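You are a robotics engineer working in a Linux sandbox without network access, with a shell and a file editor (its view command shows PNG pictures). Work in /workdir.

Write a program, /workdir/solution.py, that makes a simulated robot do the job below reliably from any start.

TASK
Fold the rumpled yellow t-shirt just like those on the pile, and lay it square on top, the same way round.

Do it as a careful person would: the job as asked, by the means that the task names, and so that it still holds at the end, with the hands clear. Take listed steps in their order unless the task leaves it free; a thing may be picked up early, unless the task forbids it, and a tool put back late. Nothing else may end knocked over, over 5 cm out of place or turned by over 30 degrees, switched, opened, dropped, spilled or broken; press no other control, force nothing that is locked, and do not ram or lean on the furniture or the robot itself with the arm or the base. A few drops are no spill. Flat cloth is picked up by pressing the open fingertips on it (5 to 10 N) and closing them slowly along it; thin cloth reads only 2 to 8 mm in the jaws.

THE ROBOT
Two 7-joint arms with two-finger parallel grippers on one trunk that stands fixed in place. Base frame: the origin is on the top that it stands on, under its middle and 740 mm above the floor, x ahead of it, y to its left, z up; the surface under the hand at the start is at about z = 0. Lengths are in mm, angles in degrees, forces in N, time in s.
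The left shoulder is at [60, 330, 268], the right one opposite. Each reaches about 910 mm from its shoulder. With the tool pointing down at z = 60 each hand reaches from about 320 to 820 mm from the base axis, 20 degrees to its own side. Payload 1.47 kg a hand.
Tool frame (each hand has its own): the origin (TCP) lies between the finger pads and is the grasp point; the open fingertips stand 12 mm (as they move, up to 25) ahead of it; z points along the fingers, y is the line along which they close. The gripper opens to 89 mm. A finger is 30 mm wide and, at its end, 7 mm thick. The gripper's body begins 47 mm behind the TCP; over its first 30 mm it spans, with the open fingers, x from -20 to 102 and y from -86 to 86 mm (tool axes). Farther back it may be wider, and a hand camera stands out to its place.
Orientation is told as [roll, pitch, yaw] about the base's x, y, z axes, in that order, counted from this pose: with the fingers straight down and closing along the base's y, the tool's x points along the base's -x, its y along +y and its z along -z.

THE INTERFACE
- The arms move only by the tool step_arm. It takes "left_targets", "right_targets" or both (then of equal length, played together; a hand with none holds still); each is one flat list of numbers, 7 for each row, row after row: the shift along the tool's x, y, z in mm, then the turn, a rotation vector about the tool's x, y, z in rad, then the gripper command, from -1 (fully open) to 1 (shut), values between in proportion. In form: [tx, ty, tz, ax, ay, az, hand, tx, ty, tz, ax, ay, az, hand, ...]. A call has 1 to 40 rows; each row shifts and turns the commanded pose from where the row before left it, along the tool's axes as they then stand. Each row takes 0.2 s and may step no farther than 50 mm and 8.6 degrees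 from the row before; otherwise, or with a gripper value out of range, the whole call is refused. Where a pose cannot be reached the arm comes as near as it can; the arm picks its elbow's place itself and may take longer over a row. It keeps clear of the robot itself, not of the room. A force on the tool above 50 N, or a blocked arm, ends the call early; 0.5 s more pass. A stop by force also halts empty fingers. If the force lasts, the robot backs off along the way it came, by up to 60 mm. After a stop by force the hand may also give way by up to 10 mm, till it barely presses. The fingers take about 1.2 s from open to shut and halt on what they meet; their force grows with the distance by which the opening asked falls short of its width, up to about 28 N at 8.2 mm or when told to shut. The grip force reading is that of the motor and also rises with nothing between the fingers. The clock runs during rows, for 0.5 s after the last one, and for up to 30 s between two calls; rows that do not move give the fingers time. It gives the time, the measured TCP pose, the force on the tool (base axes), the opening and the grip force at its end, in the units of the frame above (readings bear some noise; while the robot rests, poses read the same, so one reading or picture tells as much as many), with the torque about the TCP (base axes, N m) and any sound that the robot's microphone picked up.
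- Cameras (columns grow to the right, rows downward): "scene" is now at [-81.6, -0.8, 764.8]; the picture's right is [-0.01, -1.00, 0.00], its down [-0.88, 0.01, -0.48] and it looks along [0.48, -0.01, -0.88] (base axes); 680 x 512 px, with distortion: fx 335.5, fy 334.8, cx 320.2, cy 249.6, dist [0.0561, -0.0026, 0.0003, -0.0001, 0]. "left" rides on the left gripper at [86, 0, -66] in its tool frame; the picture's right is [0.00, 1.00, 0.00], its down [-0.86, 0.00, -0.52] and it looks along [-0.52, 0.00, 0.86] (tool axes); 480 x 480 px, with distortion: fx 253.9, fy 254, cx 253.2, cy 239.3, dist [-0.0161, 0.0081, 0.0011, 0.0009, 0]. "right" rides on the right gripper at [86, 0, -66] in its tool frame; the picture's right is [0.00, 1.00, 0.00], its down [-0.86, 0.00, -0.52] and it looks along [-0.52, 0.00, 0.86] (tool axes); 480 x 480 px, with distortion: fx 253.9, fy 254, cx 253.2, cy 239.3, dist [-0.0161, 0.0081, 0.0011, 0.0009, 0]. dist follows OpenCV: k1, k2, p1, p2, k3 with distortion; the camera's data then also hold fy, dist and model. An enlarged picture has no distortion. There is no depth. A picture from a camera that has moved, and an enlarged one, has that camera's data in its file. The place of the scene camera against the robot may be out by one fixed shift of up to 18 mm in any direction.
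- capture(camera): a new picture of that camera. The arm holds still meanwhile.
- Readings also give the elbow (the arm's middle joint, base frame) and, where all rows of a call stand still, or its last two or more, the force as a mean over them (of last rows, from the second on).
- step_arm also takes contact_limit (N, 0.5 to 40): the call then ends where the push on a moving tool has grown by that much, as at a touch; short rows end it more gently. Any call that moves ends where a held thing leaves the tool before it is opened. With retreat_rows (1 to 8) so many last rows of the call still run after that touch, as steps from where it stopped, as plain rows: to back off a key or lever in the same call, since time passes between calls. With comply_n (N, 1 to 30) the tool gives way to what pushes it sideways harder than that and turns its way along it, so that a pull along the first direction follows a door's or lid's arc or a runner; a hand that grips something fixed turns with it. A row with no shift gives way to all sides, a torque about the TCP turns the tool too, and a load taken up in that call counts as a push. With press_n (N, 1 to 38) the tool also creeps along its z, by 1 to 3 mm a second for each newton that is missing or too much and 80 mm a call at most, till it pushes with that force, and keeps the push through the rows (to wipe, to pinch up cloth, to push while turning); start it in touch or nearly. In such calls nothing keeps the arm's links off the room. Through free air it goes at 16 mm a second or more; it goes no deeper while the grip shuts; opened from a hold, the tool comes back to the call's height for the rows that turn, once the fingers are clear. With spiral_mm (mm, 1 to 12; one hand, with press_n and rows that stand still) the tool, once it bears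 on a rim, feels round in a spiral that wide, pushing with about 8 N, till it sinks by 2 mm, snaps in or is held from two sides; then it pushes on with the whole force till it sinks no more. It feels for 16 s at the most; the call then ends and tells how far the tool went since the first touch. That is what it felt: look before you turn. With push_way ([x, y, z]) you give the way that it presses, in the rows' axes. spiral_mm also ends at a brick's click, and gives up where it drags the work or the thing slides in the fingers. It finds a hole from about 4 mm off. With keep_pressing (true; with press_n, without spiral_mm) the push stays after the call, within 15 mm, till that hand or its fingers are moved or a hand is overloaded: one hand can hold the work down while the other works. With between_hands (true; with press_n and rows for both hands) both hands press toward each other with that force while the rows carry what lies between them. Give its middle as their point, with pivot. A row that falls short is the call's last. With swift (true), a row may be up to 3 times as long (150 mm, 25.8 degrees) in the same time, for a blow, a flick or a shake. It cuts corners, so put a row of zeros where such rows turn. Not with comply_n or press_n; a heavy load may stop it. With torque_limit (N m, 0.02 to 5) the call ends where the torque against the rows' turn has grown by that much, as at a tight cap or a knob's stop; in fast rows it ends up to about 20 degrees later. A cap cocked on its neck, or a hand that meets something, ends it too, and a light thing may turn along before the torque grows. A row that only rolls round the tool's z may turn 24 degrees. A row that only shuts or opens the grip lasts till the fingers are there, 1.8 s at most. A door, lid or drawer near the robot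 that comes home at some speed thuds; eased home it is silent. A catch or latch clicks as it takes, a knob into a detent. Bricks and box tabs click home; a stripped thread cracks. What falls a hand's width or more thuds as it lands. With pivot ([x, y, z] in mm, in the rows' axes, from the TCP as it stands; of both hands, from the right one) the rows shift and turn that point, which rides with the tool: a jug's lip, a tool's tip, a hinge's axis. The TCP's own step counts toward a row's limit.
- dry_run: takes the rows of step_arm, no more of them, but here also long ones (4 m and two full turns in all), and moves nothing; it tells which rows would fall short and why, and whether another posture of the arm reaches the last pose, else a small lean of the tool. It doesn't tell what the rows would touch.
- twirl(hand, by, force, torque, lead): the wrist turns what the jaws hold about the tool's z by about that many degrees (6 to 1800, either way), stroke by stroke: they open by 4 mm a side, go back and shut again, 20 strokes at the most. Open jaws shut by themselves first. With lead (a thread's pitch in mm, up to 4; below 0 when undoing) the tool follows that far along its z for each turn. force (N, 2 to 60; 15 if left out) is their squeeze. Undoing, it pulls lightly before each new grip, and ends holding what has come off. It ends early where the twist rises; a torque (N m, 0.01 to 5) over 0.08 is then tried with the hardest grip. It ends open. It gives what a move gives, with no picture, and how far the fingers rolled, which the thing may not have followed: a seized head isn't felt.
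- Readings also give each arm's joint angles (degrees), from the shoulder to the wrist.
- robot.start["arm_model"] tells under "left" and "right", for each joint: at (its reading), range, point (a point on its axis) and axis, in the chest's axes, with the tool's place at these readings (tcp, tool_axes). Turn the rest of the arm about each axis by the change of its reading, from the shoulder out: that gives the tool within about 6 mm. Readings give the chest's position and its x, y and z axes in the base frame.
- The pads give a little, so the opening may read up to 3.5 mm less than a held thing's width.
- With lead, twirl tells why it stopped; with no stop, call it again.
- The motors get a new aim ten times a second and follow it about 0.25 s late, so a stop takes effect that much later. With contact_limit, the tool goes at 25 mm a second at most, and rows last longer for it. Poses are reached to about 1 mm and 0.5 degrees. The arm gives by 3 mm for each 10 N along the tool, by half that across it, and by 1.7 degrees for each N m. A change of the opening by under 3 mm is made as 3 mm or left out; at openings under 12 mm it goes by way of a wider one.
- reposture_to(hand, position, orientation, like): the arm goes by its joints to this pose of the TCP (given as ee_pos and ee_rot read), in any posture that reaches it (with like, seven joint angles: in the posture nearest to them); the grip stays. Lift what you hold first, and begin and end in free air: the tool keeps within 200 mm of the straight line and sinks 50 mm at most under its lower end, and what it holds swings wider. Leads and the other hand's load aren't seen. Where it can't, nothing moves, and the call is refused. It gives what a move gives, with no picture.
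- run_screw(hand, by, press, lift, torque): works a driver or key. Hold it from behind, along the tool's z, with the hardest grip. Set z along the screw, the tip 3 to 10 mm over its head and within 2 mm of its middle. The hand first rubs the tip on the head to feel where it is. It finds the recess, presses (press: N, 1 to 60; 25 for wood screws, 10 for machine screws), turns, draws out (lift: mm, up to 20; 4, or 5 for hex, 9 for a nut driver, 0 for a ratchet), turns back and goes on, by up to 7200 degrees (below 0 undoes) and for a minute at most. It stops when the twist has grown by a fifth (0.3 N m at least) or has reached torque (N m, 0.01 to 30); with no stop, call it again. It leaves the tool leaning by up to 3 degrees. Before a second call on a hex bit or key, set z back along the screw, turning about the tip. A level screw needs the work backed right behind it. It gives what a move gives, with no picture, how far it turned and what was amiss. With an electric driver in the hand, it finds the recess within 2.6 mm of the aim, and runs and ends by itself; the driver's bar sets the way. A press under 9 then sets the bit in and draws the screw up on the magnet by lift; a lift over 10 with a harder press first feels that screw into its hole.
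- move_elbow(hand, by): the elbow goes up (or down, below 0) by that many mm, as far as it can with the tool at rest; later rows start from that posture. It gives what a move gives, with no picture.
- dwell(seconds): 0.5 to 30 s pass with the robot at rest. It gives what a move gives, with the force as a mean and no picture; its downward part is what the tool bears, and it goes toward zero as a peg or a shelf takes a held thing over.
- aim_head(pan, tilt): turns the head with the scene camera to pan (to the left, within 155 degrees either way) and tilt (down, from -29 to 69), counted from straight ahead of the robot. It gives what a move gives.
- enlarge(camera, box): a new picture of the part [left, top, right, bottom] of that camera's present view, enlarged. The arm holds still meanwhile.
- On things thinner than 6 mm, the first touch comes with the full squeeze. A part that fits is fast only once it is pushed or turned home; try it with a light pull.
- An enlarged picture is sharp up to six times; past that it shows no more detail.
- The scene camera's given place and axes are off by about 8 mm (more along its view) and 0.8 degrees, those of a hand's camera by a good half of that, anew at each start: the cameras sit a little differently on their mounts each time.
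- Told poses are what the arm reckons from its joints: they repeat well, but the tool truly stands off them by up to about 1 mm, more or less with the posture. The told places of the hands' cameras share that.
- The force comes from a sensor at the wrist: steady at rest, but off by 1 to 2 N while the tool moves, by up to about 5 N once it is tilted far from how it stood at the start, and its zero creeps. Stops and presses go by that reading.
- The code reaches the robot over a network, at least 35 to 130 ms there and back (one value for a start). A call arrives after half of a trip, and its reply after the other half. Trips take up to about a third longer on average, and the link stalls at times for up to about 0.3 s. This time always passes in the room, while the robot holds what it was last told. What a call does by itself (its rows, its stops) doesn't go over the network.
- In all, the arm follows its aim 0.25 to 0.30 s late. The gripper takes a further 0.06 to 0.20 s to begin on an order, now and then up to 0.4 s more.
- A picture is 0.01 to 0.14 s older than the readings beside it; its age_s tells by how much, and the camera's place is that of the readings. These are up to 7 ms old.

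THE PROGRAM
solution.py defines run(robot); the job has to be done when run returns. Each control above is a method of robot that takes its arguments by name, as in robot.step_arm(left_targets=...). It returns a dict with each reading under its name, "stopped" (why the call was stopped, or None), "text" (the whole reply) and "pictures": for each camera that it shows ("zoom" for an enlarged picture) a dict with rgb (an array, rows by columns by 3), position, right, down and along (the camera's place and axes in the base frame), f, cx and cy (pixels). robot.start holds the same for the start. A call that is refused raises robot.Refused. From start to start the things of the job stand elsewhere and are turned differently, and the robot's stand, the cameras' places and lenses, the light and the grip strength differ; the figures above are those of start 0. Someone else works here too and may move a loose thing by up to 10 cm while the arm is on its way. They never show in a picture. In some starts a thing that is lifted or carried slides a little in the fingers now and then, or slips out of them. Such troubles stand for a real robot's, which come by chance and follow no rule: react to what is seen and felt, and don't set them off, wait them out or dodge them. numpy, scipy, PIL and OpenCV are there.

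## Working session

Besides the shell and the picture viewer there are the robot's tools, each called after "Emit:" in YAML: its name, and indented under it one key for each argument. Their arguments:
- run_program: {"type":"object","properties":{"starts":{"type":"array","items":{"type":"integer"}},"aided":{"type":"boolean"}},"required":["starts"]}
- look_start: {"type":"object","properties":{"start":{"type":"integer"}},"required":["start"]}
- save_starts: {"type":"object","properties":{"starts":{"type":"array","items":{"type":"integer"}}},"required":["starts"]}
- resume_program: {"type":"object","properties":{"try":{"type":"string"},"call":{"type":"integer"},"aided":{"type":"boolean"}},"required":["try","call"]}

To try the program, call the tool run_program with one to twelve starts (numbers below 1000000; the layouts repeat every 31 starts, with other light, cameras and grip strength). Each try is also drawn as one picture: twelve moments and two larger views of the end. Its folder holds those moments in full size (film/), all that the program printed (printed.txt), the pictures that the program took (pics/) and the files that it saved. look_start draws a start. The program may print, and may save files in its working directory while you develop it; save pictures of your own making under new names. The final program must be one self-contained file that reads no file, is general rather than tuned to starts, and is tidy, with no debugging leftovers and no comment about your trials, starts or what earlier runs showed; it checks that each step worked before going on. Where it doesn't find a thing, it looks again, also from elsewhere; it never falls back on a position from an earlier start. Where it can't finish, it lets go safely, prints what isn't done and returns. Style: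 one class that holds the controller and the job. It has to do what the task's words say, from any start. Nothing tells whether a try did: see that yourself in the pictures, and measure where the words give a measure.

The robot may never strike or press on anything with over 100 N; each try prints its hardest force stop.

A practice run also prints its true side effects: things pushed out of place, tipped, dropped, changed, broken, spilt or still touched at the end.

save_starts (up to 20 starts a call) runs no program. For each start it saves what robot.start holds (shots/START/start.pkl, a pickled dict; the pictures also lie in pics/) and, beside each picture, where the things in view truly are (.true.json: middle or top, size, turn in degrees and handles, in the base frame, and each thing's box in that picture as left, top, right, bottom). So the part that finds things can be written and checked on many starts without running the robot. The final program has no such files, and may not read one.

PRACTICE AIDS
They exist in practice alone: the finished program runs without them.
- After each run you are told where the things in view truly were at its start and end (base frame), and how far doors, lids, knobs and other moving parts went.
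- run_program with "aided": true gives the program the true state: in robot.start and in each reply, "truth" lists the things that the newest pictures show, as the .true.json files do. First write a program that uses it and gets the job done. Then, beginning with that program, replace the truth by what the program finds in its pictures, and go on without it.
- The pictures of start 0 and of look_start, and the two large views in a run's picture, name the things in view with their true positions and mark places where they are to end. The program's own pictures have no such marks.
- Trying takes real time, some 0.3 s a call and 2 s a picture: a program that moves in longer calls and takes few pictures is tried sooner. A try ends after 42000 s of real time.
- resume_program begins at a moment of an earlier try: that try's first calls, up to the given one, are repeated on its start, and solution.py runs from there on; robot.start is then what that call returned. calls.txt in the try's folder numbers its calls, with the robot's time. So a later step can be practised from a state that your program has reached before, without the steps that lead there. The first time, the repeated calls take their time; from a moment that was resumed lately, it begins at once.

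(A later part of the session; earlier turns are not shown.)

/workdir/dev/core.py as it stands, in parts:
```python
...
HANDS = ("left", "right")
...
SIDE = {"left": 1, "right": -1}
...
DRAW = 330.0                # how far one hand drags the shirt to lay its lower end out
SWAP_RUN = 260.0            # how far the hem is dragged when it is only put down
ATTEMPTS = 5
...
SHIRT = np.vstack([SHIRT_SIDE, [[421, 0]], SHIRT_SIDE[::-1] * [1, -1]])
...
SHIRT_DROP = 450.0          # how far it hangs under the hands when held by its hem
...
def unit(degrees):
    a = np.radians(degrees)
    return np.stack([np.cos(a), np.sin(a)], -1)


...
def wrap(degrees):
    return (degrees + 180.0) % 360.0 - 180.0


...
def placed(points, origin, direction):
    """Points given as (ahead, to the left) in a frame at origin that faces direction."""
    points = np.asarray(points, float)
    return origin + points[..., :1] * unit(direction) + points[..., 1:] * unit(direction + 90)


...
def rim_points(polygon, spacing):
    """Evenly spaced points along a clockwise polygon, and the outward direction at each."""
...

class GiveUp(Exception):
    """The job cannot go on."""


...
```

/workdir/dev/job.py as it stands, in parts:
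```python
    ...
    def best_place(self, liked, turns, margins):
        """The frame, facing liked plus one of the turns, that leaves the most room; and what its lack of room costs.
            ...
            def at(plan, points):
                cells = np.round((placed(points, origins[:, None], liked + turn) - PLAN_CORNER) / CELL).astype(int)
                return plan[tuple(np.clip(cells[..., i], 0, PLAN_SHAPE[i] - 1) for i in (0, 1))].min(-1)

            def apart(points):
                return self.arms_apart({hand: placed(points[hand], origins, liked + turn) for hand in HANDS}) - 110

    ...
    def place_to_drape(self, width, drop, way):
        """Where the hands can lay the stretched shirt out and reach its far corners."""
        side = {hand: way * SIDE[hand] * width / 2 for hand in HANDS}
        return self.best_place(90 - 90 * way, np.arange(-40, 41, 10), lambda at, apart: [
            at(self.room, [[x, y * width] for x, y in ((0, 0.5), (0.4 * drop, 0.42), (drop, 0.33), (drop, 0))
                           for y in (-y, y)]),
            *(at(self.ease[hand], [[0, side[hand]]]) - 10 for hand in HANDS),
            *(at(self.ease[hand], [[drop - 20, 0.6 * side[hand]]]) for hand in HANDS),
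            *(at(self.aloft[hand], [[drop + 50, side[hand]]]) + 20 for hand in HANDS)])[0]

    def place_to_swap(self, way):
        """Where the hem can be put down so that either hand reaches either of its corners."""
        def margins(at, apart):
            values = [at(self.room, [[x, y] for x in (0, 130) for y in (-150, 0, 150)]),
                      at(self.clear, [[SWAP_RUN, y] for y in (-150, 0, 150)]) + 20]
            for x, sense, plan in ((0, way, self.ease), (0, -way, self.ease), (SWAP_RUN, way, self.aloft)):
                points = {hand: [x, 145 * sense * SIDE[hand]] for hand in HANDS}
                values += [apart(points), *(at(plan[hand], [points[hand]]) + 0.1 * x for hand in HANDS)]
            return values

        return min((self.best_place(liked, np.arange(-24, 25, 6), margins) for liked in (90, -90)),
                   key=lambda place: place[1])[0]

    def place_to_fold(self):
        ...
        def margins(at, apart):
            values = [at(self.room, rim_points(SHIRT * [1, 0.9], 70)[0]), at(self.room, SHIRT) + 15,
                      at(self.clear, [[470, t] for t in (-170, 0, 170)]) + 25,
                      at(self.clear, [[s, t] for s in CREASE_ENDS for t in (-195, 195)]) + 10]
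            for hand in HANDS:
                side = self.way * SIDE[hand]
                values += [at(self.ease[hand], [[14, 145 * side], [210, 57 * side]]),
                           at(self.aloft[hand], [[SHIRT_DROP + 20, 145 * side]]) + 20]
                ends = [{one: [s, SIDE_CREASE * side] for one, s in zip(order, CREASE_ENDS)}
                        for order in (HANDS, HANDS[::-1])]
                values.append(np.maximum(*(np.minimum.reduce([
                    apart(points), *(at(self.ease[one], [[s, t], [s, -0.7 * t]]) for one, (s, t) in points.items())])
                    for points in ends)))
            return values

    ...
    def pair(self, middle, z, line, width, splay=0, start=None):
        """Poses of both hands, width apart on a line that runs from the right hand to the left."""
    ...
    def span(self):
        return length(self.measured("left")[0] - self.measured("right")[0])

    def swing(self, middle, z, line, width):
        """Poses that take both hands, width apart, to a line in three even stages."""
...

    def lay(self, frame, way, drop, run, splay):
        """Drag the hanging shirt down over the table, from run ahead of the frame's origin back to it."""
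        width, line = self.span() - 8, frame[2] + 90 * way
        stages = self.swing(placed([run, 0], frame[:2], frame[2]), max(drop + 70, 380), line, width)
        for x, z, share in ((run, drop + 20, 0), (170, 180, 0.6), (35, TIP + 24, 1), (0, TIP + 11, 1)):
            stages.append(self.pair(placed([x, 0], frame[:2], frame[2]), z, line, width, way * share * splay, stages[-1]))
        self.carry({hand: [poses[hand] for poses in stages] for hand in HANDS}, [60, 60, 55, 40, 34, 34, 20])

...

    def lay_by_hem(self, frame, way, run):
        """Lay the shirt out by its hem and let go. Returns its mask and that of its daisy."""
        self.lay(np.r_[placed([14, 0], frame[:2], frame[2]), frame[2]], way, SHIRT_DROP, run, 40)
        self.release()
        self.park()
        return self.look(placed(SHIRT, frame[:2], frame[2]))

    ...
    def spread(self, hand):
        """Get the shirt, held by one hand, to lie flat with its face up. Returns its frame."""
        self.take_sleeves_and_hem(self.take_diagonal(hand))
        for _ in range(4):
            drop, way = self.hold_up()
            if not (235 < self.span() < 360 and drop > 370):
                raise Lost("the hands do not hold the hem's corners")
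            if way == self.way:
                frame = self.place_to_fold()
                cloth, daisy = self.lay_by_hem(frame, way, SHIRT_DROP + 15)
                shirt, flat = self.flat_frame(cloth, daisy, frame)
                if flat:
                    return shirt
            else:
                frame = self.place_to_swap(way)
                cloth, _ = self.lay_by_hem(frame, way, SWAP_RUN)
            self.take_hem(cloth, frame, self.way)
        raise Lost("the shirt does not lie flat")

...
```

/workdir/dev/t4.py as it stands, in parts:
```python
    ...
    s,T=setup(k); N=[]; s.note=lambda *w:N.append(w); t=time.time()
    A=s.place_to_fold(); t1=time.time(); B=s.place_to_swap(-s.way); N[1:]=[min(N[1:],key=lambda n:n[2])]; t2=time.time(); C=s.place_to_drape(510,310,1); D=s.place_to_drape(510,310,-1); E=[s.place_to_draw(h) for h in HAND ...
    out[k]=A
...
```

View /tmp/a.png

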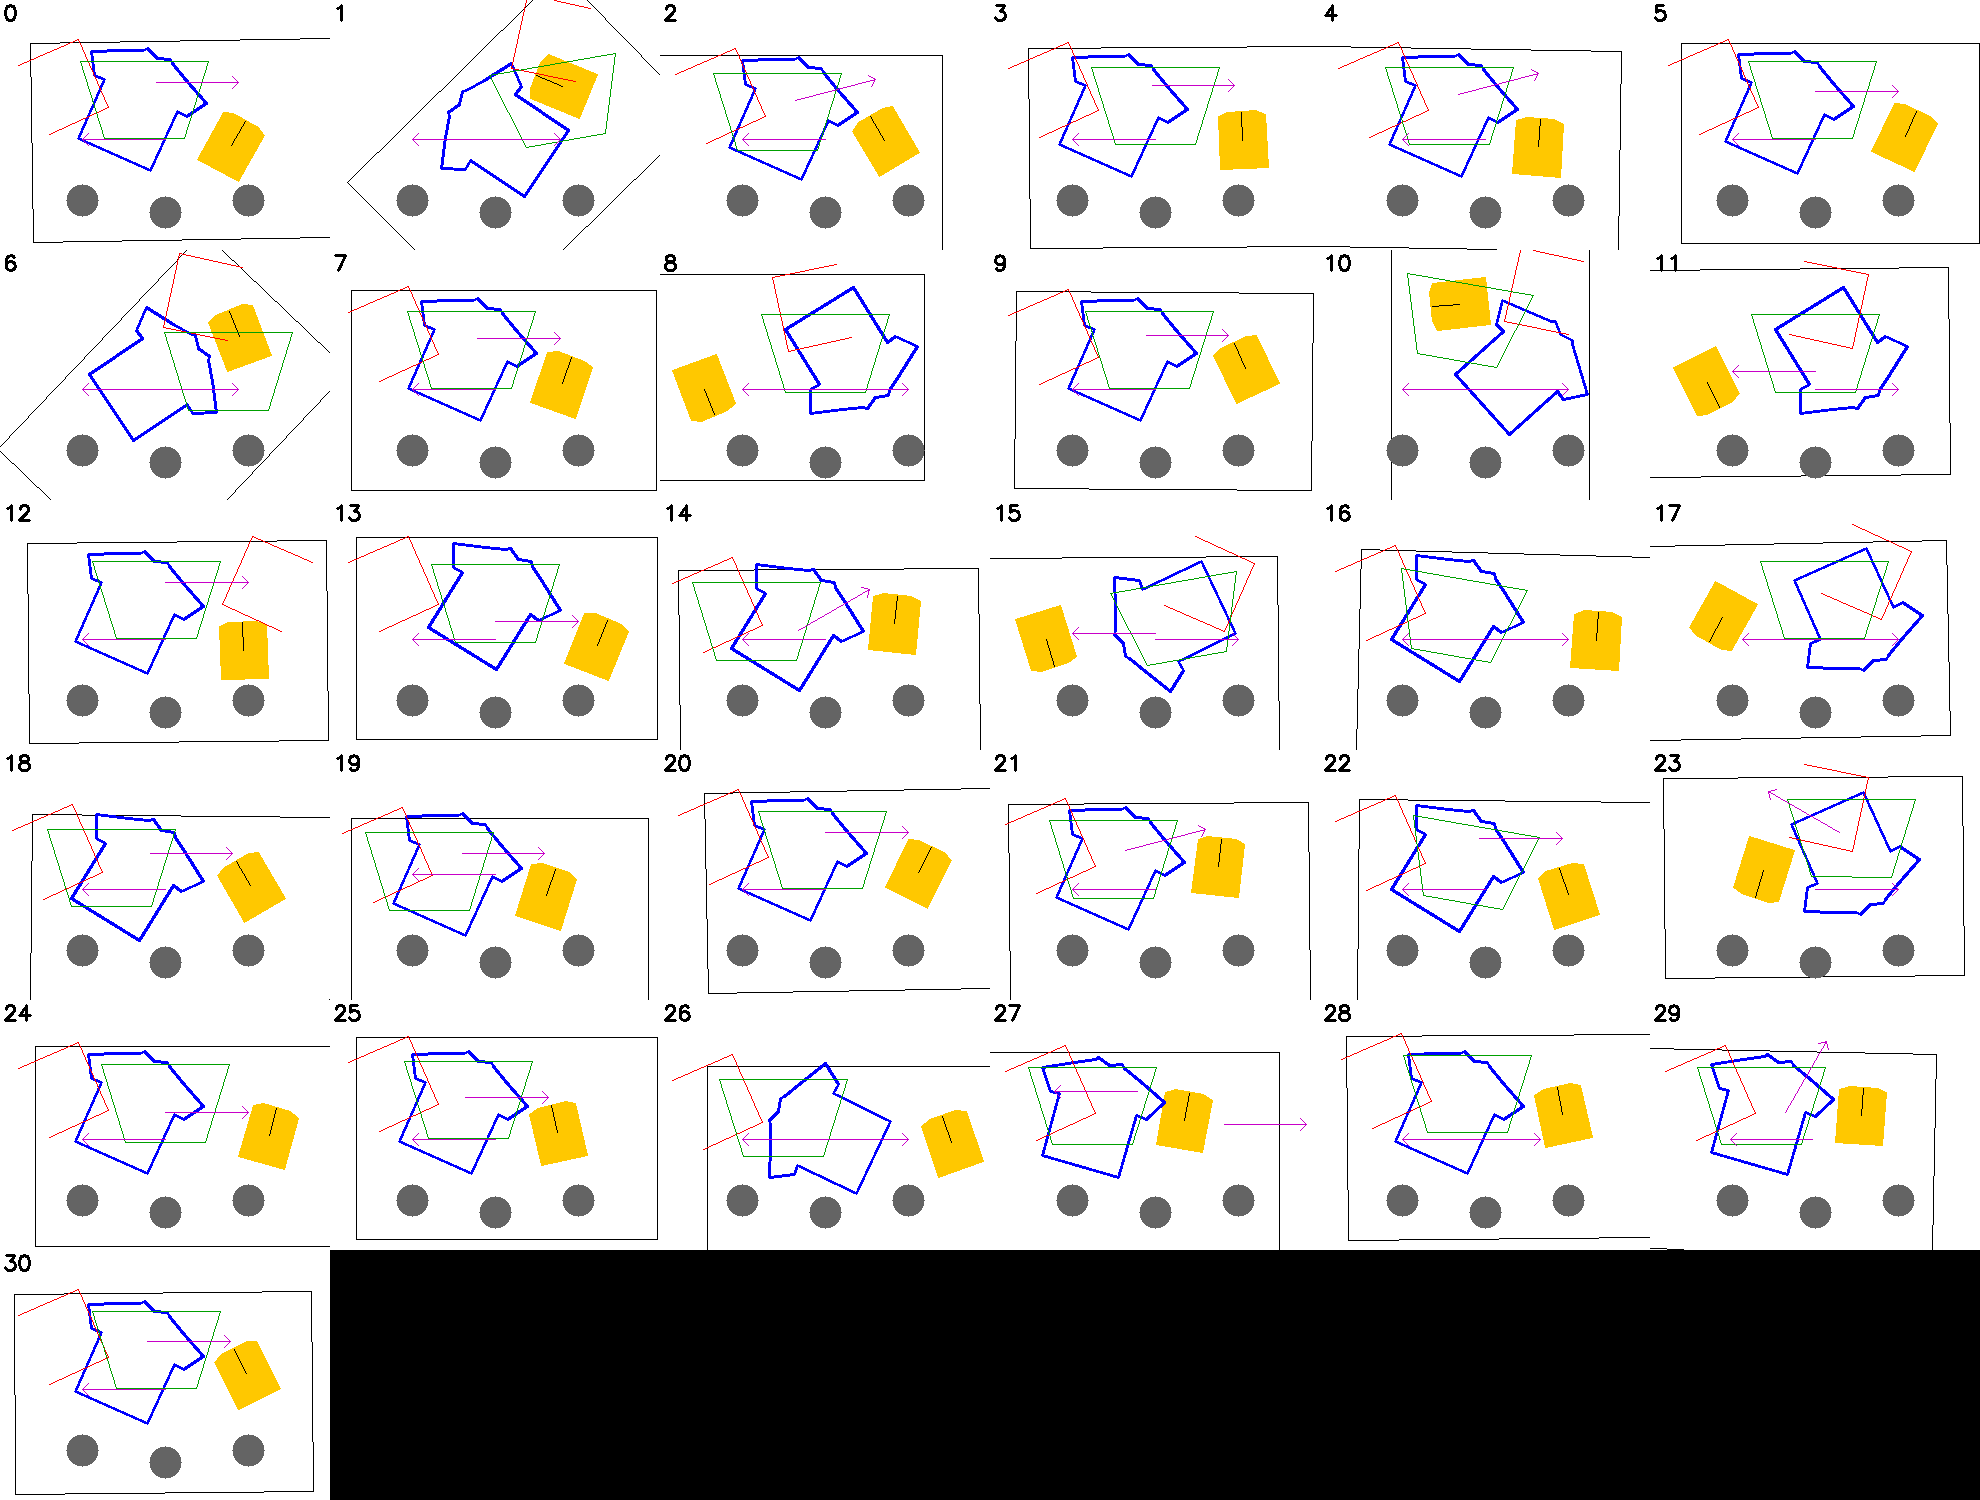

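```bash
cd /workdir/dev; cat > ed.py <<'E'
def edit(f,*pairs):
    s=open('/workdir/dev/'+f).read()
    for a,b in pairs:
        assert s.count(a)==1,(s.count(a),a)
        s=s.replace(a,b)
    open('/workdir/dev/'+f,'w').write(s)
E
python3 - <<'E'
from ed import edit
edit('core.py',('''class GiveUp(''','''def cover(polygon):
    """Points that leave no large part of a polygon out."""
    polygon = np.asarray(polygon, float)
    rim = np.vstack([polygon, rim_points(polygon, 80)[0]])
    return np.vstack([rim, 0.4 * rim[::3] + 0.6 * rim.mean(0)])


class GiveUp('''),('SWAP_RUN = 260.0 ','SWAP_RUN = 330.0 '))
edit('job.py',('''            at(self.room, [[x, y * width] for x, y in ((0, 0.5), (0.4 * drop, 0.42), (drop, 0.33), (drop, 0))
                           for y in (-y, y)]),
''','''            at(self.room, cover([[0, width / 2], [drop, width / 3], [drop, -width / 3], [0, -width / 2]])),
'''),
('''        def margins(at, apart):
            values = [at(self.room, [[x, y] for x in (0, 130) for y in (-150, 0, 150)]),
                      at(self.clear, [[SWAP_RUN, y] for y in (-150, 0, 150)]) + 20]
            for x, sense, plan in ((0, way, self.ease), (0, -way, self.ease), (SWAP_RUN, way, self.aloft)):
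                points = {hand: [x, 145 * sense * SIDE[hand]] for hand in HANDS}
                values += [apart(points), *(at(plan[hand], [points[hand]]) + 0.1 * x for hand in HANDS)]
            return values

        return min((self.best_place(liked, np.arange(-24, 25, 6), margins) for liked in (90, -90)),
                   key=lambda place: place[1])[0]
''','''        def place(liked):
            def margins(at, apart):
                values = [at(self.room, cover([[0, 150], [130, 150], [130, -150], [0, -150]])),
                          at(self.clear, [[SWAP_RUN - 80, y] for y in (-120, 0, 120)]) + 20]
                for x, line, plan in ((14, 90 * way, self.ease), (14, -90 * way, self.ease),
                                      (SWAP_RUN, 90 * way + bend, self.aloft)):
                    points = {hand: [x, 0] + 145 * SIDE[hand] * unit(line) for hand in HANDS}
                    values += [apart(points), *(at(plan[hand], [points[hand]]) for hand in HANDS)]
                return values

            bend = wrap(90 - liked - 90 * way) / 2
            return *self.best_place(liked, np.arange(-24, 25, 6), margins), bend

        frame, _, bend = min(place(90), place(-90), key=lambda choice: choice[1])
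        return frame, bend
'''),
('''        """Where the hem can be put down so that either hand reaches either of its corners."""''','''        """Where, and on what bend, the hem can be put down so that either hand reaches either of its corners."""'''),
('at(self.room, rim_points(SHIRT * [1, 0.9], 70)[0])','at(self.room, cover(SHIRT * [1, 0.9]))'),
('''    def lay(self, frame, way, drop, run, splay):
        """Drag the hanging shirt down over the table, from run ahead of the frame's origin back to it."""
        width, line = self.span() - 8, frame[2] + 90 * way
        stages = self.swing(placed([run, 0], frame[:2], frame[2]), max(drop + 70, 380), line, width)
''','''    def lay(self, frame, way, drop, run, splay, bend=0):
        """Drag the hanging shirt down over the table, from run ahead of the frame's origin back to it.

        The hands start turned by bend, and end with the held corners turned outward by splay.
        """
        width, line = self.span() - 8, frame[2] + 90 * way
        stages = self.swing(placed([run, 0], frame[:2], frame[2]), max(drop + 70, 380), line + bend, width)
'''),
('''            stages.append(self.pair(placed([x, 0], frame[:2], frame[2]), z, line, width, way * share * splay, stages[-1]))
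''','''            stages.append(self.pair(placed([x, 0], frame[:2], frame[2]), z, line + bend * x / run, width,
                                    way * share * splay, stages[-1]))
'''),
('def lay_by_hem(self, frame, way, run):','def lay_by_hem(self, frame, way, run, bend=0):'),
('way, SHIRT_DROP, run, 40)','way, SHIRT_DROP, run, 40, bend)'),
('''                frame = self.place_to_swap(way)
                cloth, _ = self.lay_by_hem(frame, way, SWAP_RUN)''','''                frame, bend = self.place_to_swap(way)
                cloth, _ = self.lay_by_hem(frame, way, SWAP_RUN, bend)'''))
edit('t4.py',('B=s.place_to_swap(-s.way)','B=s.place_to_swap(-s.way)[0]'))
E
python3 t4.py
```

```text
0 1 fold [244, 204, -24] 33@6 swap [508, 336, -66] -79@4 far [316, 180, 10] 44@2 near [616, 84, 180] 42@4 dl [304, 0, 90] 49@3 dr [532, 36, -90] 45@0
1 1 fold [208, -204, 56] -5@4 swap [628, -120, 84] -65@5 far [196, 108, -20] -6@4 near [508, 156, 220] -12@5 dl [304, 0, 90] 49@3 dr [304, 72, -90] 42@0
2 1 fold [208, 240, -24] 15@0 swap [472, 348, -66] -80@5 far [232, 216, 0] 43@2 near [568, 192, 180] 44@5 dl [304, 0, 90] 49@3 dr [460, 120, -75] 32@0
3 1 fold [220, 228, -24] 33@9 swap [496, 336, -66] -75@4 far [280, 108, 0] 42@2 near [604, 24, 180] 40@1 dl [304, 0, 90] 49@3 dr [520, 12, -90] 46@0
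4 1 fold [220, 240, -24] 28@1 swap [496, 336, -66] -75@4 far [316, 240, 0] 38@2 near [592, 144, 180] 41@5 dl [304, 0, 90] 49@3 dr [484, 108, -75] 34@0
5 1 fold [232, 216, -24] 34@6 swap [508, 336, -66] -79@4 far [340, 120, 0] 44@0 near [616, 12, 180] 48@1 dl [304, 0, 90] 49@3 dr [496, 0, -90] 55@1
6 1 fold [232, 216, -56] 5@7 swap [652, -120, 84] -54@5 far [220, 108, -20] 22@2 near [520, 156, 220] 0@5 dl [304, 0, 90] 49@3 dr [304, 36, -90] 46@0
7 1 fold [232, 216, -24] 34@6 swap [508, 336, -66] -79@4 far [340, 204, 0] 45@2 near [616, 96, 180] 47@4 dl [304, 0, 90] 49@3 dr [508, 72, -90] 42@0
8 -1 fold [628, 24, 212] 44@1 swap [604, -192, 78] -58@2 far [292, 0, 0] 47@1 near [604, 0, 180] 53@5 dl [304, 0, 90] 49@3 dr [304, 0, -90] 49@3
9 1 fold [232, 216, -24] 34@6 swap [508, 336, -66] -79@4 far [280, 72, 0] 45@1 near [616, 36, 180] 50@0 dl [304, 0, 90] 49@3 dr [520, 36, -90] 48@1
10 1 fold [244, 12, -48] -5@5 swap [664, -72, -96] -43@6 far [208, -120, 10] 18@2 near [520, 0, 200] 14@5 dl [304, 0, 90] 49@3 dr [304, 0, -90] 49@3
11 -1 fold [628, 24, 212] 44@5 swap [628, -108, 84] -59@2 far [424, -12, 0] 48@1 near [604, 0, 180] 53@5 dl [376, 0, 90] 48@1 dr [304, 0, -90] 49@3
12 1 fold [232, 216, -24] 34@6 swap [508, 336, -66] -79@4 far [280, 144, 0] 40@2 near [616, 36, 180] 44@4 dl [304, 0, 90] 49@3 dr [532, 0, -90] 52@0
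13 1 fold [268, 132, -32] 39@0 swap [544, -276, 72] -70@5 far [340, 48, 0] 46@2 near [604, 0, 180] 53@5 dl [304, 0, 90] 49@3 dr [376, 0, -90] 46@1
14 1 fold [172, 240, -32] -2@9 swap [436, 360, -66] -103@5 far [232, 204, 0] 41@1 near [532, 276, 180] 23@1 dl [304, 0, 90] 49@3 dr [340, 108, -60] 43@0
15 -1 fold [472, -252, 116] 23@4 swap [472, -348, 66] -80@2 far [280, -48, 0] 46@0 near [532, -72, 190] 26@6 dl [328, 0, 90] 46@1 dr [304, 0, -90] 49@3
16 1 fold [220, 240, -32] 30@7 swap [484, 348, -66] -76@4 far [280, 24, 0] 50@2 near [544, 84, 170] 41@6 dl [304, 0, 90] 49@3 dr [304, 0, -90] 49@3
17 -1 fold [604, -60, 204] 28@7 swap [508, -336, 66] -79@6 far [280, -60, 0] 45@2 near [616, -48, 180] 45@1 dl [304, -36, 90] 46@1 dr [304, 0, -90] 49@3
18 1 fold [184, 240, -32] 7@7 swap [448, 360, -66] -96@5 far [232, 96, -10] 40@0 near [544, 216, 180] 30@2 dl [304, 0, 90] 49@3 dr [448, 60, -90] 47@5
19 1 fold [184, 264, -24] -12@0 swap [436, 360, -66] -103@5 far [208, 264, 10] 34@1 near [532, 264, 180] 27@6 dl [364, 0, 90] 46@0 dr [448, 132, -90] 32@4
20 1 fold [244, 204, -24] 33@6 swap [508, 336, -66] -79@4 far [256, 84, -10] 47@2 near [616, 12, 180] 44@4 dl [304, 0, 90] 49@3 dr [532, 0, -90] 48@1
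21 1 fold [208, 252, -24] 23@9 swap [472, 348, -66] -80@5 far [232, 156, -10] 40@2 near [580, 168, 180] 39@1 dl [304, 0, 90] 49@3 dr [460, 120, -75] 34@1
22 1 fold [220, 240, -32] 30@7 swap [484, 348, -66] -76@4 far [232, 108, -10] 43@1 near [556, 36, 170] 37@1 dl [304, 0, 90] 49@3 dr [508, 24, -90] 46@0
23 -1 fold [628, -48, 204] 24@9 swap [592, -192, 78] -64@2 far [232, -216, 0] 42@1 near [652, -168, 180] 39@0 dl [532, -96, 60] 23@2 dr [304, 0, -90] 47@0
24 1 fold [232, 228, -32] 34@7 swap [496, 336, -66] -75@4 far [316, 60, 0] 47@2 near [604, 0, 180] 48@1 dl [304, 0, 90] 49@3 dr [412, 0, -90] 45@1
25 1 fold [244, 240, -24] 19@6 swap [544, 276, -72] -70@5 far [244, 180, -10] 40@2 near [640, 120, 180] 45@2 dl [304, 0, 90] 49@3 dr [472, 120, -90] 38@2
26 1 fold [184, 240, -32] 7@7 swap [436, -360, 66] -103@5 far [220, 132, -10] 36@1 near [544, 168, 180] 11@5 dl [304, 0, 90] 49@3 dr [304, 0, -90] 49@3
27 1 fold [196, 300, -16] -11@6 swap [484, 348, -66] -76@4 far [208, 324, 0] 37@2 near [592, 252, 180] 36@2 dl [496, 72, 90] 43@0 dr [364, -276, -90] -1@5
28 1 fold [232, 216, -24] 34@6 swap [556, 264, -72] -62@4 far [244, 96, -10] 41@4 near [640, 72, 180] 42@0 dl [304, 0, 90] 49@3 dr [304, 108, -90] 46@1
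29 1 fold [208, 264, -16] 0@6 swap [484, 348, -66] -76@4 far [256, 240, -10] 37@2 near [592, 216, 180] 36@2 dl [304, 12, 90] 49@0 dr [412, 120, -30] 23@0
30 1 fold [232, 216, -24] 34@6 swap [508, 336, -66] -79@4 far [256, 96, -10] 45@0 near [616, 72, 180] 46@1 dl [304, 0, 90] 49@3 dr [496, 72, -90] 48@1
0.5045406818389893 0.21466398239135742
```

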